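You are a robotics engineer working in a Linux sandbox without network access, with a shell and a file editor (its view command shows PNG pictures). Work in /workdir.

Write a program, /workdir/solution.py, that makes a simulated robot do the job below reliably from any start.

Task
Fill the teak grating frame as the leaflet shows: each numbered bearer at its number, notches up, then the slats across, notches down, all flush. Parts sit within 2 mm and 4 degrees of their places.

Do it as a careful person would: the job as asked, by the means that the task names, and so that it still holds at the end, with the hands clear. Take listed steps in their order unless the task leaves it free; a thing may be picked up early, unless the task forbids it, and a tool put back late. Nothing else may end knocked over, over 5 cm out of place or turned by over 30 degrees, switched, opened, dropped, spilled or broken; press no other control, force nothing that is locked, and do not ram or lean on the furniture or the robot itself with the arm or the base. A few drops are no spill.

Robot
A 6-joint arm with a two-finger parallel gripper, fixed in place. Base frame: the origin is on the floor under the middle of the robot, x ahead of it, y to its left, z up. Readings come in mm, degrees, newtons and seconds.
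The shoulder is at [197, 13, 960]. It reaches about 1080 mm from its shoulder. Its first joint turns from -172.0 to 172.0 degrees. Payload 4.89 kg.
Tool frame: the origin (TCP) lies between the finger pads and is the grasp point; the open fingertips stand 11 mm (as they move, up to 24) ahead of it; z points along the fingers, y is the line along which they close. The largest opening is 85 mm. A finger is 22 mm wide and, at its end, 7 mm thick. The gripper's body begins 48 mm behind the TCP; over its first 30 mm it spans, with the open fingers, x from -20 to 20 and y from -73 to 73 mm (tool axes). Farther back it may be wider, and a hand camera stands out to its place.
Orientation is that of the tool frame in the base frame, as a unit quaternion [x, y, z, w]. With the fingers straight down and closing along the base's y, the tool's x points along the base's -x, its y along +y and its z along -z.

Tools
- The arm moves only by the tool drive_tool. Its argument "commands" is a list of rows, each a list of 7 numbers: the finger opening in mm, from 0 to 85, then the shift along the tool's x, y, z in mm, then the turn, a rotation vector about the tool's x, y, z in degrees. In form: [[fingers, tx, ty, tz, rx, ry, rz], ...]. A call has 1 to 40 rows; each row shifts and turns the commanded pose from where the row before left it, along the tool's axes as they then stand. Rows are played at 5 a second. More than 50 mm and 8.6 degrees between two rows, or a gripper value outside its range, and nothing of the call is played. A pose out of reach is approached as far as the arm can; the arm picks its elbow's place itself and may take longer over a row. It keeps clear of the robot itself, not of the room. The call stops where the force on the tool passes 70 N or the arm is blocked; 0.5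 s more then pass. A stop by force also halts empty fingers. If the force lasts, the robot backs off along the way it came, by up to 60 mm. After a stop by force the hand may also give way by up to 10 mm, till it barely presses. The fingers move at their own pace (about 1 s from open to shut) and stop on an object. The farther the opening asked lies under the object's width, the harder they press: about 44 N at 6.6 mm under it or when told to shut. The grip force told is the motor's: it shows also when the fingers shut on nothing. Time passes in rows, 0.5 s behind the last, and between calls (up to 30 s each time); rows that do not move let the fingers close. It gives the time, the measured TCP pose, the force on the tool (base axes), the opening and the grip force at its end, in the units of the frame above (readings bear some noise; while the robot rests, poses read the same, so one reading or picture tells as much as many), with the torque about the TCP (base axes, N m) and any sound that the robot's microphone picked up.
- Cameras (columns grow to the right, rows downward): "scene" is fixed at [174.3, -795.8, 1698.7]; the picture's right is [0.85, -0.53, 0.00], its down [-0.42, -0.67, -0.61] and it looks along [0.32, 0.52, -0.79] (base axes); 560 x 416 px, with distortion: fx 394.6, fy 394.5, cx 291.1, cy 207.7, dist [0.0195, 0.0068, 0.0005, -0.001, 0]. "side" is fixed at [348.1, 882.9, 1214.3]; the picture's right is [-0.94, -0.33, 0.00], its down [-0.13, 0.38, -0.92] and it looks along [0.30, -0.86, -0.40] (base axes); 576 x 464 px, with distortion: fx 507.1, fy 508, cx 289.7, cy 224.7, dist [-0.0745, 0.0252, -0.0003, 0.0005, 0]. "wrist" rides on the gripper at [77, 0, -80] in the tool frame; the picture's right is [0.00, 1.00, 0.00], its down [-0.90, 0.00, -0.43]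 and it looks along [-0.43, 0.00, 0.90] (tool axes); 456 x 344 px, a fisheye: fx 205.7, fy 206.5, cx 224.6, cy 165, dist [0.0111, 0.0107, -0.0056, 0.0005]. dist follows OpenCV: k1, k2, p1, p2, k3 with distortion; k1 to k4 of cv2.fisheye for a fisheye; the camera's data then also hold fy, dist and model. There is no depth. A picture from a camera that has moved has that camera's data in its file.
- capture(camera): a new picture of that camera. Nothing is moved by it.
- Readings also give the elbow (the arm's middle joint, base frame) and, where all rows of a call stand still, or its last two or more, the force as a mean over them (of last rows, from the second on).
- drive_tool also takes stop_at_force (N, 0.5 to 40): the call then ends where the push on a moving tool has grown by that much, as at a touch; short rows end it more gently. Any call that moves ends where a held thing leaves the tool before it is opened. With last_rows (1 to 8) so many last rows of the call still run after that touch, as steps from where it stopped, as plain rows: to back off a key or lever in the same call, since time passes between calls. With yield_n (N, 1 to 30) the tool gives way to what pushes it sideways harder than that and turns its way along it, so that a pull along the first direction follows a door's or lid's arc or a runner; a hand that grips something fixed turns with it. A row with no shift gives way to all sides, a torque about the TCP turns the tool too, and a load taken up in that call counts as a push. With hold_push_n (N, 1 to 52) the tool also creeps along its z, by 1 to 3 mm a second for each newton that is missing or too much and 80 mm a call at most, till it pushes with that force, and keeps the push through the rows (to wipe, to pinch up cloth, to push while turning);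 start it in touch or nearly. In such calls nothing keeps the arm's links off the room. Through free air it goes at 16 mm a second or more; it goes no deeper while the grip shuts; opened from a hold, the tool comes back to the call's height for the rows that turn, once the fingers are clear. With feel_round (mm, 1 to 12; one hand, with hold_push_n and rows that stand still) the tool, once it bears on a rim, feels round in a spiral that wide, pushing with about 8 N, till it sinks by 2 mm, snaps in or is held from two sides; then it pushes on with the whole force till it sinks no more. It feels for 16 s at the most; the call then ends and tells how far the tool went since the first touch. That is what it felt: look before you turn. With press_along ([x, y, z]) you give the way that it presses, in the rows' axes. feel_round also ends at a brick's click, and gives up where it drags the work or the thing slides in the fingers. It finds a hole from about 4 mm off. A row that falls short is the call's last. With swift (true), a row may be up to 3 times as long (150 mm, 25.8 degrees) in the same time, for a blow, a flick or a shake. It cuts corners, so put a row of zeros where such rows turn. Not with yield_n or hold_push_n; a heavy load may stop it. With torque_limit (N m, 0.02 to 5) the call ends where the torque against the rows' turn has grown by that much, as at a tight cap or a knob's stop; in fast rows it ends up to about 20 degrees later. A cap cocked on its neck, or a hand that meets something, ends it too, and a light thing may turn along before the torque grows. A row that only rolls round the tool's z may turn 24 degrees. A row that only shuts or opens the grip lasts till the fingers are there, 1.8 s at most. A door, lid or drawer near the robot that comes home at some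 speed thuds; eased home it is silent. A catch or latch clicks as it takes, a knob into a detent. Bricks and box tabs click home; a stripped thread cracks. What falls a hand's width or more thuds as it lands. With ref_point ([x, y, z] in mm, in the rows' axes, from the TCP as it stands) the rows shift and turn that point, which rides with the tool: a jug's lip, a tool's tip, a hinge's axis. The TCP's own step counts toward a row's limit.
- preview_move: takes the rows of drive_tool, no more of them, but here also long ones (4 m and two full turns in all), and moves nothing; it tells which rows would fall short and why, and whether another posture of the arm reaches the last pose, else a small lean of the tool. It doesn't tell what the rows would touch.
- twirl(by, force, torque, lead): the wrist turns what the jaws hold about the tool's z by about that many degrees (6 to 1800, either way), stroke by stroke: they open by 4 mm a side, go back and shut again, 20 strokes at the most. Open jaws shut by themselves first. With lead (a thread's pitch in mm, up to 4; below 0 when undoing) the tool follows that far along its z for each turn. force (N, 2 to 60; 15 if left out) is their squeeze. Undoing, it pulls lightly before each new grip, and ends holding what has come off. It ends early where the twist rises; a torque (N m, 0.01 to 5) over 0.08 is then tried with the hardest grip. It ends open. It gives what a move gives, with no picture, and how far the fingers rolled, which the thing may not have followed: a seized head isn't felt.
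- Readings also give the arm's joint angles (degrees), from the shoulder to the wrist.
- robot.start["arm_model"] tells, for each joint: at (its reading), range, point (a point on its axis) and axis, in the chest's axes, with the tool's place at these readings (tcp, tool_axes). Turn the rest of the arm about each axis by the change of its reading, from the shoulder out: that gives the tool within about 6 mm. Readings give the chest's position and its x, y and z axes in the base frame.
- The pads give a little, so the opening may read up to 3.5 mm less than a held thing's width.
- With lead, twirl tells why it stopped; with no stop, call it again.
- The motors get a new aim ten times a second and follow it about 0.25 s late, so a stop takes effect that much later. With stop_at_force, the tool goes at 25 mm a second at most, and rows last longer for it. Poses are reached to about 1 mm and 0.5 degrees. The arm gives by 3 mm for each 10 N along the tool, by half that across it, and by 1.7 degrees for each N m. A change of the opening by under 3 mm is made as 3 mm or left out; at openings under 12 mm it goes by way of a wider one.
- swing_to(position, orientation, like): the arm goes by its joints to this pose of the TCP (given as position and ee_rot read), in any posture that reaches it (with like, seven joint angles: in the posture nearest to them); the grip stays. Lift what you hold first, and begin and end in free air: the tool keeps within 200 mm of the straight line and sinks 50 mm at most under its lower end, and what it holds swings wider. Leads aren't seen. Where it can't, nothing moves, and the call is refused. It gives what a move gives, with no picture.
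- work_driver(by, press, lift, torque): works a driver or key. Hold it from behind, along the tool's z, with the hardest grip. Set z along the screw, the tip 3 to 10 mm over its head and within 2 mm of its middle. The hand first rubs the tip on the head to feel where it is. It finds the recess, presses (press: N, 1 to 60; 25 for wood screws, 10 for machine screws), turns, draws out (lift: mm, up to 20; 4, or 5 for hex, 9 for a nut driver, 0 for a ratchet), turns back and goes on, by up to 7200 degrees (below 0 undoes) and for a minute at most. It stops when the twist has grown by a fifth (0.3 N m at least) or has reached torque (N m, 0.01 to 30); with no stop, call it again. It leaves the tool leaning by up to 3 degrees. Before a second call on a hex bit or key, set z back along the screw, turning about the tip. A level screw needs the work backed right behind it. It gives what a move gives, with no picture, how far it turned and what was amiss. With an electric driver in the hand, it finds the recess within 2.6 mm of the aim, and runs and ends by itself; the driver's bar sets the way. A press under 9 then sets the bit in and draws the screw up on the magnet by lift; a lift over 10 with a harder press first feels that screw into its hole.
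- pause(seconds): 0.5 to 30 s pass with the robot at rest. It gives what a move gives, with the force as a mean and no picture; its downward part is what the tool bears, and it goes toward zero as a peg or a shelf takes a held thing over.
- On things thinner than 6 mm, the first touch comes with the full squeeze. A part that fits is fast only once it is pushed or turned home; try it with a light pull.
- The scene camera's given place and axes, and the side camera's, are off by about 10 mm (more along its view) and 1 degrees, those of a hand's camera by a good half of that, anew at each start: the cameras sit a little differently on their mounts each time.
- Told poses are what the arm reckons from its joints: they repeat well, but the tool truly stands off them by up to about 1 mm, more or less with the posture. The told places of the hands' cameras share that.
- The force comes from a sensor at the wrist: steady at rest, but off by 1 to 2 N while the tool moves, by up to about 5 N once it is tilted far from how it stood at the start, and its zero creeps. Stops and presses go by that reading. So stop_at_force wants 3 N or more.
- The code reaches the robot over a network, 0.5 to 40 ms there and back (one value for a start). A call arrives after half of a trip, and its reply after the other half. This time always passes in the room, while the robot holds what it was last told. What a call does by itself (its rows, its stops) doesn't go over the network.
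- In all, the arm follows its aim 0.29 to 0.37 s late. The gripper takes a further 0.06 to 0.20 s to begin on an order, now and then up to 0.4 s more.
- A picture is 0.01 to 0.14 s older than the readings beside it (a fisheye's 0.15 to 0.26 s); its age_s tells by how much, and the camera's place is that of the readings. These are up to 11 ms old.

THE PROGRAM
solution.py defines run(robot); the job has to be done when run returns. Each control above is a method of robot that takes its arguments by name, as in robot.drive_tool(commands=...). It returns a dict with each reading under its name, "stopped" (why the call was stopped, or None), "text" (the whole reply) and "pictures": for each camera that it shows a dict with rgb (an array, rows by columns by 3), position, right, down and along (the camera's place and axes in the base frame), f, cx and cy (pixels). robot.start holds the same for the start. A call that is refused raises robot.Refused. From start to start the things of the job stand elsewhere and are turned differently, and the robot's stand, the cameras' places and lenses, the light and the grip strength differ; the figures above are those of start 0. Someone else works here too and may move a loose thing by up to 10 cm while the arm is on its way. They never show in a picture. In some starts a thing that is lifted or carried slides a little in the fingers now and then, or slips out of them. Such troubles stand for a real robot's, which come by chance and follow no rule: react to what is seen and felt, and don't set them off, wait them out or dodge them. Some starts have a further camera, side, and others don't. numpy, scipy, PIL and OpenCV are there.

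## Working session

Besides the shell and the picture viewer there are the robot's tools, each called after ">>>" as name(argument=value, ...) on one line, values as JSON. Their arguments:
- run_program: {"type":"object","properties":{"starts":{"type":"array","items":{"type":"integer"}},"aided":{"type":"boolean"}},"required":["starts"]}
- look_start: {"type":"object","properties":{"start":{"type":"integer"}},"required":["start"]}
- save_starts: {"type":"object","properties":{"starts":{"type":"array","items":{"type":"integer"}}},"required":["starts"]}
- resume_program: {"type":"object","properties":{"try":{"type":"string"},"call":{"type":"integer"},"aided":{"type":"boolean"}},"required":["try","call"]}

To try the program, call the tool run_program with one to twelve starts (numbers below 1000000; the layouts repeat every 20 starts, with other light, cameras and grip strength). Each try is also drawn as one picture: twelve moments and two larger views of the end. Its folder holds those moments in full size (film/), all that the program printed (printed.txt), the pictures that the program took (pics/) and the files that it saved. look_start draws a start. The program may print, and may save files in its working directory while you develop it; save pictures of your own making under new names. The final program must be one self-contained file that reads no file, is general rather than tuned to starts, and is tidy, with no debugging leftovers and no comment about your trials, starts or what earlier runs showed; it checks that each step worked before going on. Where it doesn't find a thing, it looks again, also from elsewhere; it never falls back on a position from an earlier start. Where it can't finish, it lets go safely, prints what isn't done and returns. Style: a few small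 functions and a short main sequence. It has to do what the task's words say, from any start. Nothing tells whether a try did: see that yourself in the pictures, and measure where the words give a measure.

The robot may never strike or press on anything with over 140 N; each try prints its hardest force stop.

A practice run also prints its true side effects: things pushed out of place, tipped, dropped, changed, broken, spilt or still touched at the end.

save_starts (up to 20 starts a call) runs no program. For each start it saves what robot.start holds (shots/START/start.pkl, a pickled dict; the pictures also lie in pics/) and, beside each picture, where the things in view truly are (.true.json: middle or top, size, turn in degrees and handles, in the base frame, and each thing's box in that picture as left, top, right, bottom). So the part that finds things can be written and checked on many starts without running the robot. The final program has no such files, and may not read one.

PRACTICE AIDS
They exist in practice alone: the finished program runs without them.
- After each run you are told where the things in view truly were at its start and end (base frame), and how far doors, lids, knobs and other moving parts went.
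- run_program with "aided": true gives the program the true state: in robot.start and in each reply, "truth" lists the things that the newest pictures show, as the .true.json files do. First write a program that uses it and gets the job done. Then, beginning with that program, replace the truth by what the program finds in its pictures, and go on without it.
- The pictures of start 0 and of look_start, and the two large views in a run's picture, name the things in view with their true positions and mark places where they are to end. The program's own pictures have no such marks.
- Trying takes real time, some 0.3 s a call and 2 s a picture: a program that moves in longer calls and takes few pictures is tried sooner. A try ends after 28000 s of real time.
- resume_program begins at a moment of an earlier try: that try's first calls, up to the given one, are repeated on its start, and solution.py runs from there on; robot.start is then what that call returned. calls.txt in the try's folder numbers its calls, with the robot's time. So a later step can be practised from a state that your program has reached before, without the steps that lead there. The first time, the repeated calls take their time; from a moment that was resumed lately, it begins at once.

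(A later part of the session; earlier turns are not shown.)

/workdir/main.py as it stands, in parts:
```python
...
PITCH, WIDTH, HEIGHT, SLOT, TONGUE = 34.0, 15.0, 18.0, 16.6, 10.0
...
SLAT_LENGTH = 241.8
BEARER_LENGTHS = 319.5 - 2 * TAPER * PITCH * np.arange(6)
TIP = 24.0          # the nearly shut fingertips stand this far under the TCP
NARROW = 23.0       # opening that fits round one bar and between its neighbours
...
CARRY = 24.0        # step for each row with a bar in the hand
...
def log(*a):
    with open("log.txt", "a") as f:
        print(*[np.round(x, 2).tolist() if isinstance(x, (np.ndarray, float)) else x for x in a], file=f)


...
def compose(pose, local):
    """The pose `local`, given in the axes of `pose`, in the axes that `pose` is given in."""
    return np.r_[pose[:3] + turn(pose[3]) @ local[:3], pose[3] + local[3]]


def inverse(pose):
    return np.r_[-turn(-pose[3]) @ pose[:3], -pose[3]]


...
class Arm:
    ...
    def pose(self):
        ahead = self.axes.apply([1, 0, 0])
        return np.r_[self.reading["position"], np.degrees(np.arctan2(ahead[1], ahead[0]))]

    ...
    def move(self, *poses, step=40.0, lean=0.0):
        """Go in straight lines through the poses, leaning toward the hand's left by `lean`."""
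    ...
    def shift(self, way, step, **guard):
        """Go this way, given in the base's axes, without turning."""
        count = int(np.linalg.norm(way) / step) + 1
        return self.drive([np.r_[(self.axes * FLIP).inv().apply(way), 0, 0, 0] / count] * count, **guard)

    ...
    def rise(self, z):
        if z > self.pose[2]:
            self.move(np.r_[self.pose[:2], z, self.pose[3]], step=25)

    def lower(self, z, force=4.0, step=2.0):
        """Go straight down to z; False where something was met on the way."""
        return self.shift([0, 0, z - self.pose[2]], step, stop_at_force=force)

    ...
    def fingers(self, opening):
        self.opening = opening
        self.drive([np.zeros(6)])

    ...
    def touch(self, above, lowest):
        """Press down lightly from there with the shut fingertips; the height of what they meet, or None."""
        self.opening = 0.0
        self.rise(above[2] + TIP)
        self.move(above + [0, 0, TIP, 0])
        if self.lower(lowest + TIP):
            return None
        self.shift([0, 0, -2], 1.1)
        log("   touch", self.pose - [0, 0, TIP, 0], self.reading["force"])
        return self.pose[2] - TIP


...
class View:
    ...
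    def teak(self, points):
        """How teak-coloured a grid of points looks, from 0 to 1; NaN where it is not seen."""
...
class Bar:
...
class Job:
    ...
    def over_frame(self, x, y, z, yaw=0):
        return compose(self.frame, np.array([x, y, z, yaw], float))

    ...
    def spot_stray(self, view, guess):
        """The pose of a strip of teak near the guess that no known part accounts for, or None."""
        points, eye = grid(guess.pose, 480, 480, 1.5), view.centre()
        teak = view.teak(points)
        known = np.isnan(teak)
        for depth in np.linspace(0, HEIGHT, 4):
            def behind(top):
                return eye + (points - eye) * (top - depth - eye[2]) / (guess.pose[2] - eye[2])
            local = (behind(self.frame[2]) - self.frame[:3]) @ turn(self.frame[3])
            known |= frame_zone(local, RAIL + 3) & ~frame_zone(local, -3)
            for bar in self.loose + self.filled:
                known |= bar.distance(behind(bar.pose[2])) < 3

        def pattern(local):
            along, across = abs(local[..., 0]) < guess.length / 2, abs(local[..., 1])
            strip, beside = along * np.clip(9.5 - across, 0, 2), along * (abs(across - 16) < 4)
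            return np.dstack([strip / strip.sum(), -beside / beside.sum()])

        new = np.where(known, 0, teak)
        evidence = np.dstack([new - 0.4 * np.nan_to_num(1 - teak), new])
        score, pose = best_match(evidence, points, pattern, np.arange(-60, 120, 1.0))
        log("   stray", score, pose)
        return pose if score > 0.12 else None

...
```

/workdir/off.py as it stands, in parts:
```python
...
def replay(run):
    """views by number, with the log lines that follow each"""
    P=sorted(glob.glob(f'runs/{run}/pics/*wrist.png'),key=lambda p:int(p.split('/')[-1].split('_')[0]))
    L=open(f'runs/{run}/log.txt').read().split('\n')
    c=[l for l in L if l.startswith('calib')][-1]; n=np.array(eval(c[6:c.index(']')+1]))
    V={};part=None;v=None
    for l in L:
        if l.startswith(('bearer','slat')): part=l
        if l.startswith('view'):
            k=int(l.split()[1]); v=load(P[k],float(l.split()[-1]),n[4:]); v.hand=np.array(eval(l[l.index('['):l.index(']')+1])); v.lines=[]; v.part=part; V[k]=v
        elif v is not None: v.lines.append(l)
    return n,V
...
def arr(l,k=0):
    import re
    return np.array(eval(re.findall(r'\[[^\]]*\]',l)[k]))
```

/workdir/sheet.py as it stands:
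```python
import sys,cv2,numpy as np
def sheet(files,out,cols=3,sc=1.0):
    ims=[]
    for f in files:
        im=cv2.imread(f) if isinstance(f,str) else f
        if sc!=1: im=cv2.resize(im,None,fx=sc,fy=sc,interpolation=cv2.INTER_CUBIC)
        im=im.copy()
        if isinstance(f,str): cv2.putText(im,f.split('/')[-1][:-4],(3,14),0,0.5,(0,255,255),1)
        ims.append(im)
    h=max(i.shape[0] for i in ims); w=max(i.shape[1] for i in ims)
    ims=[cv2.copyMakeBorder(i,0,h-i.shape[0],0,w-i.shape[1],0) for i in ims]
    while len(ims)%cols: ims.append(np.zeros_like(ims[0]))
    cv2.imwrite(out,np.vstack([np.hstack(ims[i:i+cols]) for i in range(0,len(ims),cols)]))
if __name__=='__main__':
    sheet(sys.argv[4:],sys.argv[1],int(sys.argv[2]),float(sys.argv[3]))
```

```bash
cd /workdir; for s in 12 10 17; do sed -n '/^bearer 1/,$p' runs/016_start$s/log.txt | grep -v shows; done; wc -l main.py
```

```text
bearer 1 66.9
view 17 [593.9, 271.4, 929.0, -1.49] 85.2
   inspect [601.29, 271.54, 758.4, -1.19] 319.36 1 [601.48, 271.65, 758.4, -1.3, 319.48]
   plan [17.0, 0.0, -9.0, 0.0] 9.03
view 18 [584.4, 272.0, 792.9, -1.03] 23.5
   measure [601.4, 271.59, 758.4, -1.32, 319.5] 0.94 0.83
   settle 0 [0.1, -0.28, 0.0, -0.17]
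   grip 15.2 [16.9, 0.0, -9.2, 0.0]
view 19 [518.3, -66.3, 813.6, 90.0] 14.8
   hand [16.91, 0.24, -11.24, -0.05, -1.48] [0.02, 0.24, -2.04, -0.05] 0.83 14.8
   settle 0 [-0.15, -0.07, 0.16, 0.0]
   insert 0 [0.05, -0.37, 8.56, 0.16] 8.56 [0.5, -0.9, -0.1] [0.09, 0.09, 0.02]
   insert 1.2 [-0.35, 0.03, 0.26, 0.08] 0.26 [-1.5, 0.4, 2.2] [-0.01, -0.03, 0.0]
   in
   touch [518.9, -49.5, 763.8, 89.68] [-1.6, -0.7, 5.5]
   press -3.6
RETRY False 107.6
view 20 [518.2, -50.1, 1007.3, 89.6] 85.2
bearer 1 67.9
view 17 [646.9, 332.4, 928.5, -0.69] 85.2
   inspect [659.52, 333.06, 757.9, -0.79] 317.51 1 [659.35, 333.06, 757.9, -0.66, 319.18]
   plan [17.0, 0.0, -9.0, 0.0] 6.51
view 18 [642.8, 332.7, 791.9, -0.69] 22.8
   measure [660.4, 333.18, 757.9, -0.69, 319.5] 0.85 0.0
   settle 2 [-0.51, -0.19, -0.3, 0.0]
   grip 14.8 [17.3, 0.0, -9.7, -0.0]
view 19 [566.6, -17.1, 813.2, 89.68] 14.8
   hand [16.61, 0.49, -11.79, -0.01, -1.88] [-0.7, 0.49, -2.09, -0.01] 0.77 14.8
   settle 1 [-0.22, -0.22, 0.01, -0.08]
   insert 0 [-0.32, -0.32, 0.61, -0.0] 0.61 [-0.4, -0.1, 1.3] [0.17, -0.01, 0.06]
   in
   STOP stopped in row 3: the held thing left the tool; the commanded pose is now the measured one [567.3, -16.5, 805.2, 89.84]
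RETRY False 102.6
view 20 [568.7, -16.3, 1006.8, 89.84] 85.2
bearer 1 65.3
view 17 [604.5, 277.8, 924.1, -1.26] 85.2
   inspect [618.55, 278.68, 757.8, -1.46] 318.48 1 [618.2, 279.13, 757.8, -1.5, 318.03]
   plan [17.0, 0.0, -9.0, 0.0] 15.99
view 18 [601.2, 280.8, 791.8, -1.26] 22.4
   measure [618.55, 279.31, 757.8, -1.47, 319.5] 0.92 1.0
   settle 3 [-0.06, -0.15, -0.3, -0.02]
   grip 14.8 [16.86, 0.0, -9.3, 0.0]
view 19 [566.4, -66.5, 812.3, 89.84] 14.8
   hand [17.22, 0.44, -9.02, -0.1, -0.2] [0.36, 0.44, 0.28, -0.1] 0.79 14.8
   settle 1 [0.2, -0.06, 0.18, 0.01]
   insert 0 [-0.1, 0.24, 4.28, 0.01] 4.28 [0.0, 0.1, 1.3] [-0.09, 0.05, 0.02]
   insert 1.2 [-0.3, -0.16, 1.48, 0.09] 1.48 [0.4, -1.6, 1.9] [-0.13, -0.03, 0.03]
   in
   touch [567.3, -49.5, 765.6, 89.59] [-1.6, 0.4, 6.3]
   press -1.2
RETRY False 110.9
view 20 [567.7, -50.3, 1007.3, 89.59] 84.8
847 main.py
```

```bash
cd /workdir; python3 - <<'E'
s=open('main.py').read()
s=s.replace('''        self.opening = 0.0
        self.rise(above[2] + TIP)
''','''        self.rise(above[2] + TIP)
        self.opening = 0.0
''')
s=s.replace("-beside / beside.sum()])","beside / -beside.sum()])")
open('main.py','w').write(s)
E
cat > t.py <<'E'
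from off import *
import main,time
main.log=print
for run,k,L,g in (('016_start12',20,319.5,None),('016_start10',20,319.5,None),('015_start12',57,241.8,None),('015_start12',67,241.8,None)):
    n,V=replay(run); v=V[k]
    job=Job.__new__(Job); job.frame=n[:4]; job.filled=[]
    job.loose=[Bar(arr(l),float(l.split()[-1])) for l in open(f'runs/{run}/log.txt') if l.startswith('loose')]
    if run[:3]=='016': job.loose=[b for b in job.loose if b.length<315]
    else:
        job.loose=[b for b in job.loose if b.pose[1]<-430]
        job.filled=[Bar(job.over_frame(PITCH*(i-2.5),0,0,90),BEARER_LENGTHS[i]) for i in range(6)]+[Bar(job.over_frame(0,PITCH*(3-i),0),SLAT_LENGTH) for i in range(3)]
    t=time.time(); p=job.spot_stray(v,Bar(np.r_[v.hand[:2],n[2],v.hand[3]],L)); print(time.time()-t)
    job.loose.append(Bar(p,L)); job.loose[-1].pose[2]-=0 if run[:3]=='016' else 10
    job.spot_stray(v,Bar(np.r_[v.hand[:2],n[2],v.hand[3]],L))
E
python3 t.py
```

```text
   stray 0.5135168433189392 [513.7 -32.1 767.4  90. ]
3.612752914428711
   stray 1.7133071743477682e-16 [ 488.2 -279.6  767.4    1. ]
   stray 0.5157315731048584 [568.7 -17.8 766.9  90. ]
3.5716123580932617
   stray 0.0003158933250233531 [808.7 223.7 766.9  88. ]
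   stray 0.3308311700820923 [ 620.3 -352.5  767.4   -2. ]
3.580479383468628
   stray 0.03717494383454323 [ 857.3 -220.5  767.4  105. ]
   stray 0.3592020571231842 [ 630.3 -353.2  767.4   -2. ]
3.534649610519409
   stray 0.02567279152572155 [ 841.8 -246.7  767.4  115. ]
```

```bash
cd /workdir; sed -i 's/return pose if score > 0.12 else None/return pose if score > 0.09 else None/' main.py; cp main.py solution.py
```

```text
(no output)
```

>>> run_program(starts=[12,10])

```text
start 12: the program ran to its end; ended at 664 s after 417 calls; force stops 0; side effects: none; picture: runs/017_start12/film.png
truly, at the start (base frame, mm): grating bearer middle [601.0, 271.0, 749.0], turned -1.0 degrees; grating bearer middle [684.0, 478.0, 749.0], turned -165.0 degrees; grating bearer middle [598.0, 185.0, 749.0], turned 7.0 degrees; grating bearer middle [593.0, 316.0, 749.0], turned -4.0 degrees; grating bearer middle [602.0, 233.0, 749.0], turned 0.0 degrees; grating bearer middle [592.0, 375.0, 749.0], turned 0.0 degrees; grating slat middle [565.0, -282.0, 749.0], turned -7.0 degrees; grating slat middle [610.0, -338.0, 749.0], turned 0.0 degrees; grating slat middle [599.0, -373.0, 749.0], turned -1.0 degrees; grating slat middle [608.0, -408.0, 749.0], turned -1.0 degrees; grating slat middle [608.0, -450.0, 749.0], turned 0.0 degrees; grating slat middle [661.0, -499.0, 749.0], turned 8.0 degrees; grating slat middle [596.0, -597.0, 749.0], turned -11.0 degrees
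truly, at the end (base frame, mm): grating bearer middle [517.0, -50.0, 758.0], turned 90.0 degrees; grating bearer middle [551.0, -50.0, 758.0], turned -90.0 degrees; grating bearer middle [585.0, -51.0, 758.0], turned 90.0 degrees; grating bearer middle [619.0, -50.0, 758.0], turned 90.0 degrees; grating bearer middle [653.0, -50.0, 758.0], turned 90.0 degrees; grating bearer middle [687.0, -50.0, 758.0], turned 90.0 degrees; grating slat middle [602.0, 52.0, 758.0], turned 0.0 degrees; grating slat middle [602.0, 18.0, 758.0], turned 0.0 degrees; grating slat middle [602.0, -16.0, 758.0], turned 0.0 degrees; grating slat middle [602.0, -50.0, 758.0], turned 0.0 degrees; grating slat middle [602.0, -84.0, 758.0], turned 0.0 degrees; grating slat middle [602.0, -118.0, 758.0], turned 0.0 degrees; grating slat middle [602.0, -152.0, 758.0], turned 0.0 degrees; leaflet middle [934.0, -162.0, 873.0], turned -78.0 degrees

start 10: the program ran to its end; ended at 688 s after 422 calls; force stops 0; side effects: none; picture: runs/017_start10/film.png
truly, at the start (base frame, mm): grating bearer middle [660.0, 333.0, 749.0], turned -1.0 degrees; grating bearer middle [769.0, 487.0, 749.0], turned -9.0 degrees; grating bearer middle [688.0, 239.0, 749.0], turned 4.0 degrees; grating bearer middle [648.0, 369.0, 749.0], turned -1.0 degrees; grating bearer middle [692.0, 288.0, 749.0], turned -1.0 degrees; grating bearer middle [592.0, 423.0, 749.0], turned -1.0 degrees; grating slat middle [697.0, -237.0, 749.0], turned -3.0 degrees; grating slat middle [723.0, -285.0, 749.0], turned 1.0 degrees; grating slat middle [657.0, -320.0, 749.0], turned 0.0 degrees; grating slat middle [676.0, -363.0, 749.0], turned 2.0 degrees; grating slat middle [658.0, -400.0,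 749.0], turned 0.0 degrees; grating slat middle [646.0, -477.0, 749.0], turned 6.0 degrees; grating slat middle [647.0, -575.0, 749.0], turned 160.0 degrees
truly, at the end (base frame, mm): grating bearer middle [567.0, 0.0, 758.0], turned 90.0 degrees; grating bearer middle [601.0, 0.0, 758.0], turned 90.0 degrees; grating bearer middle [635.0, 0.0, 758.0], turned 90.0 degrees; grating bearer middle [669.0, 0.0, 758.0], turned 90.0 degrees; grating bearer middle [703.0, 0.0, 758.0], turned 90.0 degrees; grating bearer middle [737.0, 0.0, 758.0], turned 90.0 degrees; grating slat middle [652.0, 102.0, 758.0], turned 0.0 degrees; grating slat middle [652.0, 68.0, 758.0], turned 0.0 degrees; grating slat middle [652.0, 34.0, 758.0], turned 0.0 degrees; grating slat middle [652.0, 0.0, 758.0], turned 0.0 degrees; grating slat middle [652.0, -35.0, 758.0], turned 0.0 degrees; grating slat middle [652.0, -68.0, 758.0], turned 0.0 degrees; grating slat middle [652.0, -103.0, 758.0], turned 180.0 degrees; leaflet middle [1053.0, -63.0, 873.0], turned -88.0 degrees
```

```bash
cd /workdir; python3 st.py 017
```

```text
017_start10  b1:STOP|r|f9,2,1,in b2:12,4,2,in b3:10,2,-0,in b4:9,1,in b5:8,1,in b6:9,2,in s1:{x0.6 z-2.1}1,in s2:{x-0.1 z-2.2}2,0,in s3:{x0.3 z-1.6}3,0,in s4:{x-0.6 z-2.3}1,in s5:STOP|r|f{x0.2 z-2.6}0,in s6:{x0.8 z-2.5}1,in s7:{x1.2 z-2.0}1,in | hand [ 0.21  0.6  -1.07 -0.08] [0.45 0.11 1.23 0.1 ]
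017_start12  b1:13,5,0,in b2:8,-0,in b3:9,1,in b4:1,in b5:1,in b6:9,1,in s1:4,0,in s2:1,in s3:4,0,in s4:STOP|r|f|r|f3,0,in s5:2,0,in s6:3,0,in s7:10,0,in | hand [ 0.06  0.32  0.21 -0.05] [0.4  0.17 0.45 0.13]
```

```bash
cd /workdir; grep -v shows runs/017_start12/log.txt | grep -B4 -A32 STOP | cut -c1-170; echo; grep -v shows runs/017_start10/log.txt | grep -B3 -A11 STOP | cut -c1-170
```

```text
view 45 [582.3, -408.1, 801.6, -1.15] 22.8
   measure [608.49, -408.32, 758.3, -0.95, 241.8] 0.98 0.83
   settle 0 [0.5, 0.07, 0.1, 0.03]
   grip 14.8 [26.6, -0.0, -18.5, -0.0]
   STOP stopped in row 3: the held thing left the tool; the commanded pose is now the measured one [581.7, -407.7, 824.0, -0.92]
RETRY False 444.7
view 46 [581.4, -407.2, 1007.1, -0.92] 85.2
   stray 0.36 [601.2, -410.7, 767.3, -1.0]
view 47 [601.6, -411.0, 927.8, -0.92] 85.2
   stray 0.39 [602.7, -410.7, 767.3, -1.0]
view 48 [602.7, -410.8, 887.1, -0.92] 85.2
   stray 0.39 [593.7, -409.2, 767.3, -1.0]
   touch [593.9, -409.6, 758.5, -1.15] [0.7, 0.6, 4.5]
   ripple [0.69, 0.84, 1.01, 1.16, 1.19, 1.19, 0.94, 0.7, 0.55] False
RETRY True 471.4
view 49 [584.8, -409.4, 928.5, -1.26] 85.2
   inspect [593.7, -409.2, 758.5, -1.0] 241.8 1 [601.71, -410.18, 758.3, -1.08, 242.53]
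   plan [27.0, 0.0, -18.5, 0.0] 13.74
view 50 [574.3, -409.1, 802.4, -0.57] 22.8
   measure [601.74, -408.23, 758.3, -0.24, 241.8] 0.09 0.0
RETRY False 478.1
view 51 [574.5, -409.1, 1007.4, -0.57] 85.2
   stray 0.37 [571.3, -365.6, 767.3, -4.0]
view 52 [571.8, -365.9, 927.2, -4.24] 85.2
   stray 0.35 [565.3, -362.6, 767.3, -4.0]
view 53 [564.8, -363.0, 887.4, -3.78] 85.2
   stray 0.36 [566.8, -362.6, 767.3, -4.0]
   touch [567.3, -362.8, 758.4, -4.36] [-0.6, 0.4, 4.9]
   ripple [0.4, 0.19, 0.24, 0.37, 0.38, 0.3, 0.37, 0.23, 0.14] False
RETRY True 505.3
view 54 [557.1, -361.9, 928.1, -3.78] 85.2
   inspect [566.8, -362.6, 758.4, -4.0] 241.8 1 [570.49, -363.16, 758.3, -4.25, 242.72]
   plan [27.0, 0.0, -18.5, 0.0] 61.59
view 55 [542.1, -361.3, 802.1, -4.36] 23.5
   measure [570.13, -362.93, 758.3, -4.26, 241.8] 0.98 1.0
   settle 0 [0.29, 0.22, -0.0, 0.02]
   grip 14.8 [26.7, 0.0, -18.3, -0.0]

   measure [659.73, 333.47, 757.9, -0.62, 319.5] 0.88 0.0
   settle 1 [-0.53, -0.05, -0.0, -0.07]
   grip 14.8 [17.44, -0.0, -8.9, 0.0]
   STOP stopped in row 3: the held thing left the tool; the commanded pose is now the measured one [642.1, 333.8, 814.3, -0.69]
RETRY False 86.3
view 19 [642.1, 334.6, 1006.5, -0.69] 85.2
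   stray 0.71 [649.6, 332.3, 766.9, 0.0]
view 20 [650.2, 332.4, 927.5, -0.23] 85.2
   stray 0.67 [643.6, 332.3, 766.9, 0.0]
view 21 [642.8, 332.2, 886.5, 0.23] 85.2
   stray 0.63 [642.1, 332.3, 766.9, 0.0]
   touch [642.1, 332.5, 758.1, -0.23] [-1.0, -0.4, 4.7]
   ripple [20.67, 19.99, 19.49, 19.42, 19.41, 19.2, 19.02, 19.15, 19.48] False
RETRY True 114.8
view 22 [632.7, 331.4, 928.3, 0.34] 85.2
--
   measure [658.1, -399.67, 757.9, -0.04, 241.8] 0.98 1.0
   settle 1 [0.2, 0.15, 0.4, 0.16]
   grip 14.8 [26.6, 0.0, -18.4, 0.0]
   STOP stopped in row 11: the held thing left the tool; the commanded pose is now the measured one [635.0, -180.0, 824.6, 0.11]
RETRY False 552.6
view 54 [634.6, -179.2, 1006.9, 0.11] 84.8
   stray 0.4 [663.5, -226.5, 766.9, 2.0]
view 55 [663.5, -226.8, 927.0, 1.72] 84.8
   stray 0.43 [666.5, -228.0, 766.9, 2.0]
view 56 [666.4, -228.0, 887.3, 2.18] 84.8
   stray 0.43 [666.5, -228.0, 766.9, 2.0]
   touch [666.7, -228.5, 758.0, 2.18] [-0.6, 0.5, 5.2]
   ripple [0.22, 0.36, 0.59, 0.67, 0.69, 0.69, 0.72, 0.56, 0.34] False
RETRY True 579.1
view 57 [656.5, -228.2, 928.2, 1.83] 84.8
```

View /workdir/runs/017_start12/film.png

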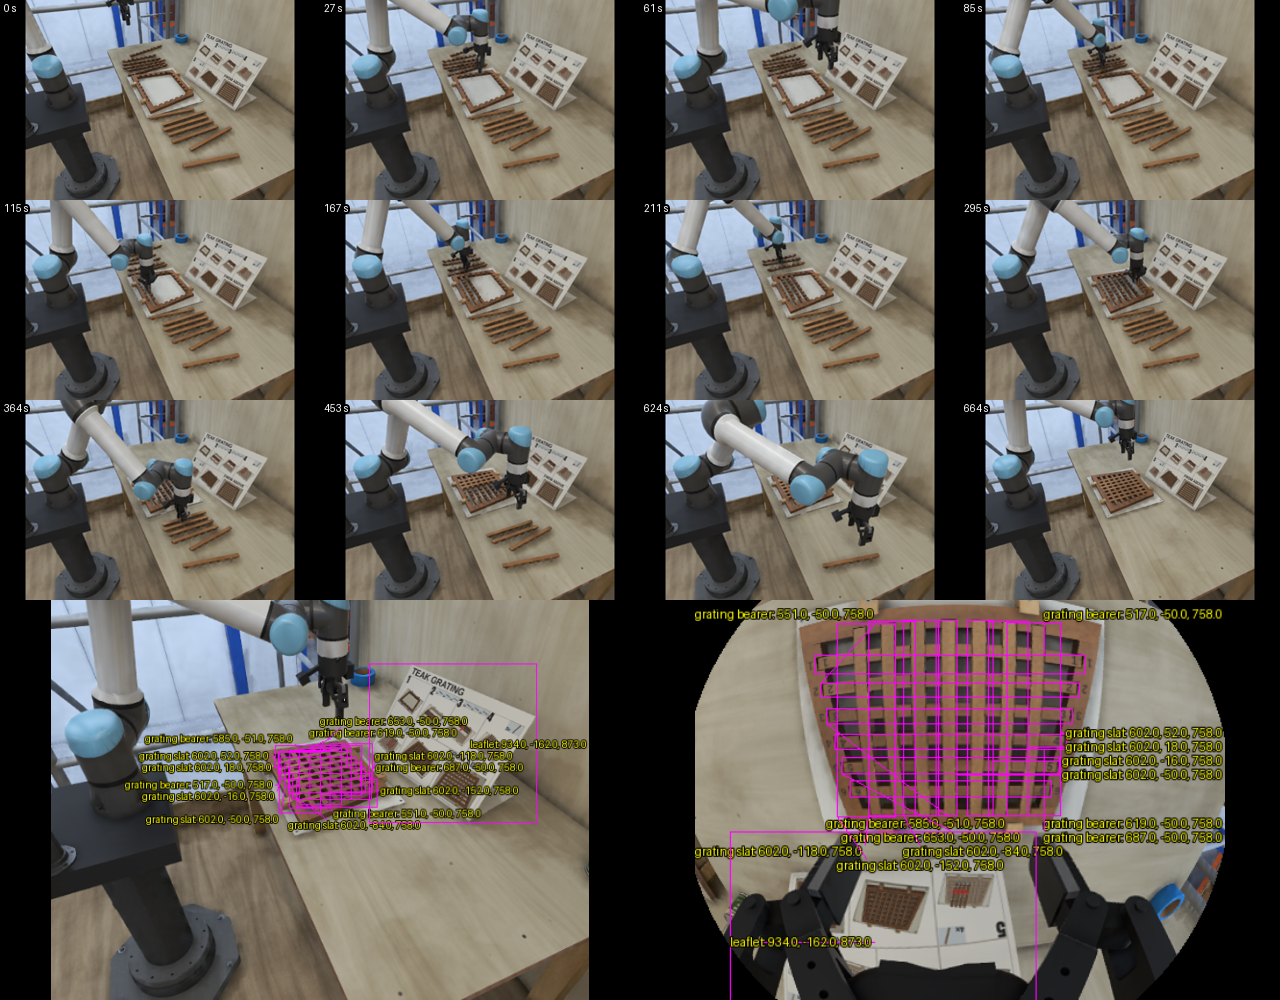

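```bash
cd /workdir; python3 - <<'E'
s=open('main.py').read()
s=s.replace("        teak = view.teak(points)\n        known","        teak = np.minimum(2.5 * view.teak(points), 1)\n        known")
s=s.replace("return pose if score > 0.09 else None","return pose if score > 0.18 else None")
open('main.py','w').write(s)
E
cat > drop.py <<'E'


# ---- practice only: stage fallen bars
_insert, _dropped, _rng = Job.insert, set(), []


def _drop(self, seat):
    if id(seat) in _dropped:
        return _insert(self, seat)
    _dropped.add(id(seat))
    if not _rng:
        _rng.append(np.random.default_rng(int(abs(self.robot.start["pictures"]["wrist"]["f"]) * 1000) + SEED))
    rng, arm = _rng[0], self.arm
    target, z = compose(seat.pose, inverse(self.held.pose)), arm.pose[2]
    a, b = np.r_[self.frame[0], arm.pose[1], z, arm.pose[3]], np.r_[target[:2], z, target[3]]
    t, lean = min(1, rng.uniform(0, 1.15)), rng.choice(LEANS)
    at = a + t * (b - a)
    log("   DROP", t, float(lean), at)
    if lean:
        arm.move(a, at + [0, 0, 15 if abs(lean) < 60 else 45, 0], step=CARRY)
        arm.move(arm.pose, lean=lean)
        arm.fingers(30)
        arm.shift([0, 0, 40], 10)
    else:
        way = (b - a) / np.linalg.norm((b - a)[:2])
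        arm.move(a, at - 30 * way * (t < 1), step=CARRY)
        arm.opening = 30
        if t < 1:
            arm.move(at + 30 * way, step=CARRY)
        arm.fingers(30)
    raise Slipped


Job.insert = _drop
E
cat > mk.py <<'E'
import sys
s=open('main.py').read()
if len(sys.argv)>1:
    s+=open('drop.py').read()+f'SEED={sys.argv[1]}\nLEANS={sys.argv[2]}\n'
open('solution.py','w').write(s)
E
python3 mk.py 1 '[0,0,55,-55]'; python3 t.py
```

```text
   stray 0.7747366428375244 [513.7 -32.1 767.4  90. ]
3.6390109062194824
   stray 0.05510074645280838 [758.2 177.9 767.4  89. ]
   stray 0.7835835218429565 [568.7 -17.8 766.9  90. ]
3.5751266479492188
   stray 0.037518460303545 [807.2 223.7 766.9  89. ]
   stray 0.7479689121246338 [ 620.3 -352.5  767.4   -2. ]
3.322190999984741
   stray 0.1610916256904602 [ 857.3 -229.5  767.4  106. ]
   stray 0.7529323101043701 [ 630.3 -353.2  767.4   -2. ]
3.6417324542999268
   stray 0.06927313655614853 [ 834.3 -333.7  767.4  -10. ]
```

>>> run_program(starts=[13,18])

```text
start 13: the program ran to its end; ended at 1748 s after 851 calls; force stops 0; side effects: none; picture: runs/018_start13/film.png
truly, at the start (base frame, mm): grating bearer middle [652.0, 276.0, 749.0], turned 0.0 degrees; grating bearer middle [691.0, 428.0, 749.0], turned 7.0 degrees; grating bearer middle [712.0, 203.0, 749.0], turned 0.0 degrees; grating bearer middle [655.0, 317.0, 749.0], turned -2.0 degrees; grating bearer middle [604.0, 241.0, 749.0], turned -1.0 degrees; grating bearer middle [671.0, 359.0, 749.0], turned -2.0 degrees; grating slat middle [660.0, -300.0, 749.0], turned 0.0 degrees; grating slat middle [658.0, -330.0, 749.0], turned 0.0 degrees; grating slat middle [669.0, -375.0, 749.0], turned -1.0 degrees; grating slat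 middle [652.0, -414.0, 749.0], turned 0.0 degrees; grating slat middle [658.0, -450.0, 749.0], turned 0.0 degrees; grating slat middle [704.0, -514.0, 749.0], turned 1.0 degrees; grating slat middle [736.0, -589.0, 749.0], turned -178.0 degrees
truly, at the end (base frame, mm): grating bearer middle [567.0, -50.0, 758.0], turned 90.0 degrees; grating bearer middle [601.0, -49.0, 758.0], turned 90.0 degrees; grating bearer middle [635.0, -49.0, 758.0], turned 90.0 degrees; grating bearer middle [669.0, -50.0, 758.0], turned 90.0 degrees; grating bearer middle [703.0, -49.0, 758.0], turned 90.0 degrees; grating bearer middle [737.0, -51.0, 758.0], turned 90.0 degrees; grating slat middle [664.0, -117.0, 774.0], turned 0.0 degrees; grating slat middle [658.0, -330.0, 749.0], turned 0.0 degrees; grating slat middle [669.0, -375.0, 749.0], turned -1.0 degrees; grating slat middle [652.0, -414.0, 749.0], turned 0.0 degrees; grating slat middle [658.0, -450.0, 749.0], turned 0.0 degrees; grating slat middle [704.0, -514.0, 749.0], turned 1.0 degrees; grating slat middle [736.0, -589.0, 749.0], turned -178.0 degrees
Stopped: a bar would not go in
Not in the frame: slat 1, slat 2, slat 3, slat 4, slat 5, slat 6, slat 7

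start 18: the program ran to its end; ended at 1328 s after 741 calls; force stops 0; side effects: none; picture: runs/018_start18/film.png
truly, at the start (base frame, mm): grating bearer middle [720.0, 383.0, 749.0], turned 0.0 degrees; grating bearer middle [777.0, 549.0, 749.0], turned 10.0 degrees; grating bearer middle [668.0, 274.0, 749.0], turned 4.0 degrees; grating bearer middle [702.0, 419.0, 749.0], turned 0.0 degrees; grating bearer middle [696.0, 325.0, 749.0], turned 0.0 degrees; grating bearer middle [697.0, 481.0, 749.0], turned 1.0 degrees; grating slat middle [669.0, -186.0, 749.0], turned 2.0 degrees; grating slat middle [738.0, -234.0, 749.0], turned -179.0 degrees; grating slat middle [700.0, -270.0, 749.0], turned 0.0 degrees; grating slat middle [652.0, -310.0, 749.0], turned -2.0 degrees; grating slat middle [687.0, -349.0, 749.0], turned -3.0 degrees; grating slat middle [694.0, -398.0, 749.0], turned -1.0 degrees; grating slat middle [660.0, -450.0, 749.0], turned 2.0 degrees
truly, at the end (base frame, mm): grating bearer middle [617.0, 50.0, 758.0], turned 90.0 degrees; grating bearer middle [651.0, 50.0, 758.0], turned 90.0 degrees; grating bearer middle [685.0, 50.0, 758.0], turned 90.0 degrees; grating bearer middle [719.0, 49.0, 758.0], turned 90.0 degrees; grating bearer middle [753.0, 49.0, 758.0], turned 90.0 degrees; grating bearer middle [787.0, 50.0, 758.0], turned 90.0 degrees; grating slat middle [713.0, 20.0, 774.0], turned 1.0 degrees; grating slat middle [738.0, -234.0, 749.0], turned -179.0 degrees; grating slat middle [700.0, -270.0, 749.0], turned 0.0 degrees; grating slat middle [652.0, -310.0, 749.0], turned -2.0 degrees; grating slat middle [687.0, -349.0, 749.0], turned -3.0 degrees; grating slat middle [694.0, -398.0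, 749.0], turned -1.0 degrees; grating slat middle [660.0, -450.0, 749.0], turned 2.0 degrees
Stopped: a bar was not found
Not in the frame: slat 1, slat 2, slat 3, slat 4, slat 5, slat 6, slat 7
```

```bash
cd /workdir; python3 st.py 018
```

```text
018_start13  b1:DROP|rg7DOWN|r|r|f1,in b2:DROP|rg7DOWN|r|f5,0,in b3:DROP|rg6DOWN|r|f2,0,in b4:DOWN|r|fDROP|rg6DOWN|rg7TIP|r|f1,in b5:DROP|rg6DOWN|r|f0,in b6:DROP|rg7DOWN|rg7TIP|rg7TIP|r|f-0,in s1:DROP|r|r|r|r|r|r|r|r|r|r|r|r|r|r|r | hand [-0.17  0.03  0.31 -0.07] [0.5  0.02 0.22 0.04]
018_start18  b1:|r|fDROP|rg8DOWN|r|f9,0,in b2:DROP|rg8DOWN|r|f0,in b3:DROP|rg2g0g-4g0g0g0g-0|r|f1,in b4:DROP|rg8DOWN|r|f0,in b5:DROP|rg8DOWN|rg8TIP|rg7TIP|r|f0,in b6:DROP|rg7DOWN|r|f1,in s1:DROP|r | hand [ 0.08  0.17  0.39 -0.1 ] [0.12 0.04 0.15 0.04]
```

```bash
cd /workdir; for s in 13 18; do sed -n '/^slat 1/,$p' runs/018_start$s/log.txt | grep -v shows | sed -n '/DROP/,$p' | head -24| cut -c1-150; echo; done; sed -n '/^bearer 3/,/^bearer 4/p' runs/018_start18/log.txt | grep -v shows | sed -n '/DROP/,$p' | head -32| cut -c1-150;  sed -n '/^bearer 1/,/^bearer 2/p' runs/018_start13/log.txt | grep -v shows | sed -n '/DROP/,$p' | head -34| cut -c1-150
```

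```text
   DROP 0.41 -55.0 [641.43, -155.78, 823.7, 0.18]
RETRY False 1319.2
view 102 [641.8, -155.5, 1007.5, 0.11] 85.3
   stray 0.21 [665.7, -114.3, 767.0, 0.0]
view 103 [665.6, -114.2, 926.8, 0.11] 85.3
   stray 0.21 [667.2, -114.3, 767.0, 0.0]
view 104 [667.0, -114.2, 887.4, 0.11] 85.3
   stray 0.17 [668.7, -114.3, 767.0, 0.0]
view 105 [651.9, -49.9, 1006.5, -0.34] 85.3
   stray 0.23 [665.7, -117.37, 767.0, 0.0]
view 106 [665.8, -117.9, 927.5, 0.11] 85.3
   stray 0.22 [667.2, -114.37, 767.0, 0.0]
view 107 [667.6, -114.4, 887.0, 0.11] 85.3
   stray 0.18 [668.7, -114.37, 767.0, 0.0]
view 108 [653.7, 250.2, 1008.7, -0.34] 85.3
   stray 0.07 [871.45, 82.13, 767.0, -8.0]
view 109 [652.7, -349.7, 1010.2, 0.11] 85.3
   stray 0.19 [635.44, -109.87, 767.0, 2.0]
view 110 [635.8, -110.0, 927.1, 2.06] 85.3
   stray 0.15 [665.44, -114.37, 767.0, 0.0]
view 111 [654.1, 470.4, 1004.7, -0.11] 85.3
   stray 0.23 [441.14, 287.13, 767.0, 91.0]
view 112 [440.8, 288.1, 926.9, 90.97] 85.3
   stray 0.15 [327.14, 347.13, 767.0, 9.0]

   DROP 0.41 -55.0 [691.16, -48.36, 823.1, 1.02]
RETRY False 1245.7
view 110 [691.3, -48.4, 1007.6, 0.69] 85.3
   stray 0.21 [715.7, 17.2, 766.9, 1.0]
view 111 [715.9, 17.0, 926.8, 1.26] 85.3
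   stray 0.2 [717.2, 17.2, 766.9, 1.0]
view 112 [716.7, 17.5, 886.7, 0.69] 85.3
   stray 0.17 [718.7, 17.2, 766.9, 1.0]
view 113 [702.7, 49.4, 1007.2, 0.23] 85.3
   stray 0.23 [715.8, 16.56, 766.9, 1.0]
view 114 [715.2, 16.1, 927.0, 0.69] 85.3
   stray 0.22 [711.3, 16.56, 766.9, 1.0]
view 115 [711.8, 16.6, 886.6, 1.15] 85.3
   stray 0.17 [712.8, 16.56, 766.9, 1.0]
view 116 [703.1, 349.1, 1008.3, 0.12] 85.3
   stray 0.02 [842.6, 109.56, 766.9, 69.0]
view 117 [699.0, -251.2, 1007.5, -0.23] 85.3
   stray 0.08 [941.5, -26.94, 766.9, 116.0]
view 118 [706.7, 570.0, 1006.8, -0.34] 85.3
   stray 0.17 [489.19, 394.06, 766.9, 93.0]
view 119 [700.5, -471.0, 1007.9, -0.34] 85.3
   stray 0.15 [592.91, -699.94, 766.9, 81.0]

   DROP 0.4 0.0 [695.44, 175.95, 820.5, 38.62]
RETRY False 444.5
view 53 [693.2, 145.8, 1006.6, 49.54] 85.3
   stray 0.49 [705.6, 215.2, 766.9, 24.0]
view 54 [705.4, 215.6, 927.3, 24.01] 85.3
   stray 0.51 [704.1, 212.2, 766.9, 27.0]
view 55 [704.1, 212.0, 886.4, 27.07] 85.3
   stray 0.49 [699.6, 212.2, 766.9, 26.0]
   touch [699.8, 212.3, 784.8, 25.88] [-0.8, 0.3, 4.7]
   touch [700.1, 212.2, 784.8, 25.88] [-1.3, -0.2, 4.4]
   grab 1.7
   touch [659.8, 192.5, 766.8, 25.88] [-1.4, 0.4, 4.9]
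   grab 0.1
   touch [740.0, 232.1, 748.9, 26.35] [-0.7, 0.2, 4.6]
   grab -3.9
   touch [619.3, 173.0, 766.8, 25.88] [-1.2, 0.0, 5.1]
   grab 0.3
   touch [780.8, 251.8, 748.8, 25.88] [-1.3, 0.4, 4.0]
   grab 0.3
   touch [581.8, 154.8, 766.8, 25.88] [-1.0, 0.3, 5.2]
   grab 0.1
   touch [818.4, 270.1, 757.0, 25.88] [-1.1, -0.1, 4.2]
   grab -0.5
RETRY False 570.7
view 56 [818.4, 271.2, 1006.6, 25.88] 85.3
   stray 0.74 [699.6, 273.5, 766.9, 5.0]
view 57 [699.0, 272.3, 927.6, 5.5] 85.3
   stray 0.84 [693.6, 275.0, 766.9, 5.0]
view 58 [693.9, 274.7, 887.3, 5.04] 85.3
   stray 0.82 [690.6, 275.0, 766.9, 5.0]
   touch [690.6, 275.5, 757.8, 4.7] [-1.0, 0.6, 4.8]
   ripple [21.21, 21.05, 20.95, 20.65, 20.09, 19.17, 18.98, 18.95, 18.75] False
   DROP 1 55.0 [567.18, -66.37, 813.6, 89.95]
RETRY False 98.5
view 19 [566.0, -65.9, 1006.7, 89.6] 84.8
   stray 0.74 [602.0, -63.0, 767.0, 90.0]
view 20 [601.9, -63.3, 926.7, 90.0] 84.8
   stray 0.71 [602.0, -81.0, 767.0, 90.0]
view 21 [602.0, -81.2, 887.6, 90.0] 84.8
   stray 0.69 [602.0, -64.5, 767.0, 90.0]
   touch [602.5, -65.2, 775.9, 90.0] [-1.3, 0.2, 5.4]
   touch [602.0, -64.1, 775.9, 90.0] [-0.9, 0.6, 5.0]
   grab 7.1
   spot 18
   set down [652.95, 480.13, 856.2, -0.05] 0
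   laid [653.2, 480.3, 774.7, -0.11] [0.8, 0.3, 0.9]
RETRY False 159.7
view 22 [653.9, 480.2, 1006.6, -0.12] 85.3
   stray 0.64 [660.7, 478.8, 767.0, 0.0]
view 23 [660.5, 479.1, 927.1, -0.11] 85.3
   stray 0.71 [657.7, 477.3, 767.0, 0.0]
view 24 [658.4, 477.5, 887.2, -0.12] 85.3
   stray 0.87 [653.2, 478.8, 767.0, 0.0]
RETRY False 188.6
view 25 [653.7, 477.8, 1006.0, 0.23] 85.3
   stray 0.63 [713.1, 500.0, 767.0, 0.0]
view 26 [712.6, 499.5, 926.8, 0.23] 85.3
   stray 0.71 [710.1, 500.0, 767.0, 0.0]
view 27 [710.3, 500.7, 887.8, -0.34] 85.3
   stray 0.81 [707.1, 501.5, 767.0, 0.0]
   touch [707.2, 501.0, 757.8, 0.23] [-0.8, -0.2, 3.9]
   ripple [13.86, 18.04, 19.25, 19.34, 19.57, 19.86, 20.07, 20.26, 19.94] False
RETRY True 217.9
view 28 [697.3, 500.7, 927.5, -0.34] 85.3
   inspect [707.1, 501.5, 757.8, 0.0] 319.5 1 [638.33, 310.09, 758.0, -2.3, 254.11] [716.94, 504.53, 758.0, -0.15, 318.46]
   plan [17.0, 0.0, -9.0, 0.0] 45.19
```

```bash
cd /workdir; cat > t.py <<'E'
from off import *
ims=[]
for run,ks in (('018_start13',(102,104,111)),('018_start18',(53,55,56))):
    n,V=replay(run)
    ims.append(np.hstack([cv2.resize(V[k].lens['rgb'][:,:,::-1],None,fx=1.3,fy=1.3,interpolation=cv2.INTER_CUBIC) for k in ks]))
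cv2.imwrite('v/a.png',np.vstack(ims))
E
python3 t.py
```

```text
(no output)
```

View /workdir/v/a.png

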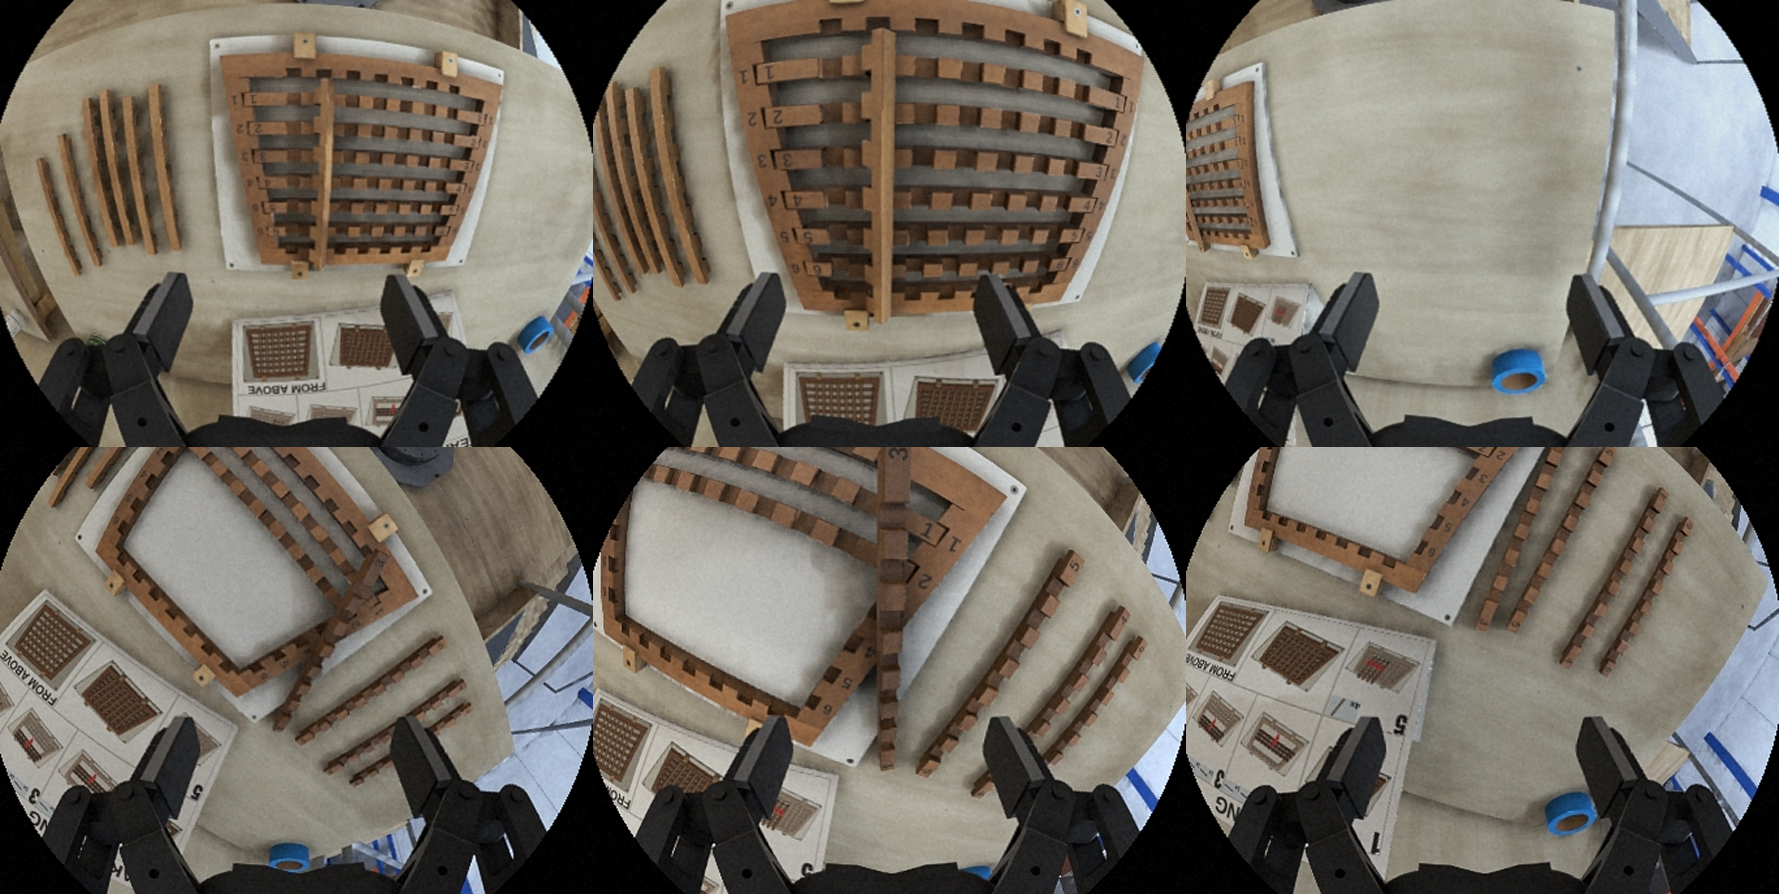

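```bash
cd /workdir; awk '$2>455 && $2<505' runs/018_start18/calls.txt
```

```text
273 458.0 s drive_tool
274 459.0 s drive_tool
275 459.0 s capture
276 463.4 s drive_tool
277 466.8 s drive_tool
278 468.0 s drive_tool
279 469.0 s drive_tool
280 469.9 s drive_tool
281 473.3 s drive_tool
282 474.5 s drive_tool
283 475.5 s drive_tool
284 476.9 s drive_tool
285 478.9 s drive_tool
286 479.9 s drive_tool
287 480.9 s drive_tool
288 482.1 s drive_tool
289 487.1 s drive_tool
290 488.4 s drive_tool
291 489.4 s drive_tool
292 490.9 s drive_tool
293 492.6 s drive_tool
294 493.6 s drive_tool
295 494.8 s drive_tool
296 496.2 s drive_tool
297 503.0 s drive_tool
298 504.2 s drive_tool
```

```bash
cd /workdir; cp main.py solution.py; cat >> solution.py <<'E'


def run(robot):
    arm = Arm.__new__(Arm); arm.robot, arm.reading, arm.opening = robot, robot.start, 0.0
    arm.base = np.array([60., 0, 960])
    def shot(t):
        robot.capture(camera="wrist"); print(t, arm.pose.round(1), arm.reading["force"], arm.reading["width"], arm.reading["stopped"])
    top = arm.pose[2] - TIP
    shot("touch")
    arm.rise(top + TIP + 8); shot("risen")
    arm.fingers(NARROW + 5); shot("open")
    arm.lower(top + TIP - 7, force=6); shot("low")
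    arm.fingers(NARROW + 5); shot("after")
    arm.rise(top + TIP + 30); shot("up")
E
```

```text
(no output)
```

>>> resume_program(try="018_start18", call=282)

```text
start 18: the program ran to its end; ended at 481 s after 11 calls; force stops 0; side effects: none; picture: runs/019_start18/film.png
truly, at the start (base frame, mm): grating bearer middle [720.0, 383.0, 749.0], turned 0.0 degrees; grating bearer middle [777.0, 549.0, 749.0], turned 10.0 degrees; grating bearer middle [668.0, 274.0, 749.0], turned 4.0 degrees; grating bearer middle [702.0, 419.0, 749.0], turned 0.0 degrees; grating bearer middle [696.0, 325.0, 749.0], turned 0.0 degrees; grating bearer middle [697.0, 481.0, 749.0], turned 1.0 degrees; grating slat middle [669.0, -186.0, 749.0], turned 2.0 degrees; grating slat middle [738.0, -234.0, 749.0], turned -179.0 degrees; grating slat middle [700.0, -270.0, 749.0], turned 0.0 degrees; grating slat middle [652.0, -310.0, 749.0], turned -2.0 degrees; grating slat middle [687.0, -349.0, 749.0], turned -3.0 degrees; grating slat middle [694.0, -398.0, 749.0], turned -1.0 degrees; grating slat middle [660.0, -450.0, 749.0], turned 2.0 degrees
truly, at the end (base frame, mm): grating bearer middle [617.0, 50.0, 758.0], turned 90.0 degrees; grating bearer middle [651.0, 50.0, 758.0], turned 90.0 degrees; grating bearer middle [713.0, 230.0, 772.0], turned 20.0 degrees; grating bearer middle [702.0, 419.0, 749.0], turned 0.0 degrees; grating bearer middle [696.0, 325.0, 749.0], turned 0.0 degrees; grating bearer middle [697.0, 481.0, 749.0], turned 1.0 degrees; grating slat middle [669.0, -186.0, 749.0], turned 2.0 degrees; grating slat middle [738.0, -234.0, 749.0], turned -179.0 degrees; grating slat middle [700.0, -270.0, 749.0], turned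 0.0 degrees; grating slat middle [652.0, -310.0, 749.0], turned -2.0 degrees; grating slat middle [687.0, -349.0, 749.0], turned -3.0 degrees; grating slat middle [694.0, -398.0, 749.0], turned -1.0 degrees; grating slat middle [660.0, -450.0, 749.0], turned 2.0 degrees; leaflet middle [1033.0, 60.0, 873.0], turned -78.0 degrees
touch [700.1 212.2 808.6  25.9] [-1.3, -0.2, 4.4] 0.0 None
risen [699.9 212.2 815.2  25.9] [-0.5, 0.1, -0.7] 0.0 None
open [699.9 212.3 815.1  25.9] [-0.6, 0.5, -0.5] 27.9 None
low [700.4 212.3 806.8  25.9] [0.4, 1.3, 1.1] 27.9 stopped in row 7: the force on the tool changed by as much as was asked; the commanded pose now lies on the row's line, as far along as the tool got
after [700.4 212.3 806.9  25.9] [0.3, 1.3, 0.9] 27.9 None
up [700.1 212.2 837.8  25.9] [-0.2, 0.7, 0.4] 27.9 None
```

```bash
cd /workdir; python3 sheet.py v/a.png 3 1.2 $(ls runs/019_start18/pics/*wrist.png | tail -6)
```

```text
(no output)
```

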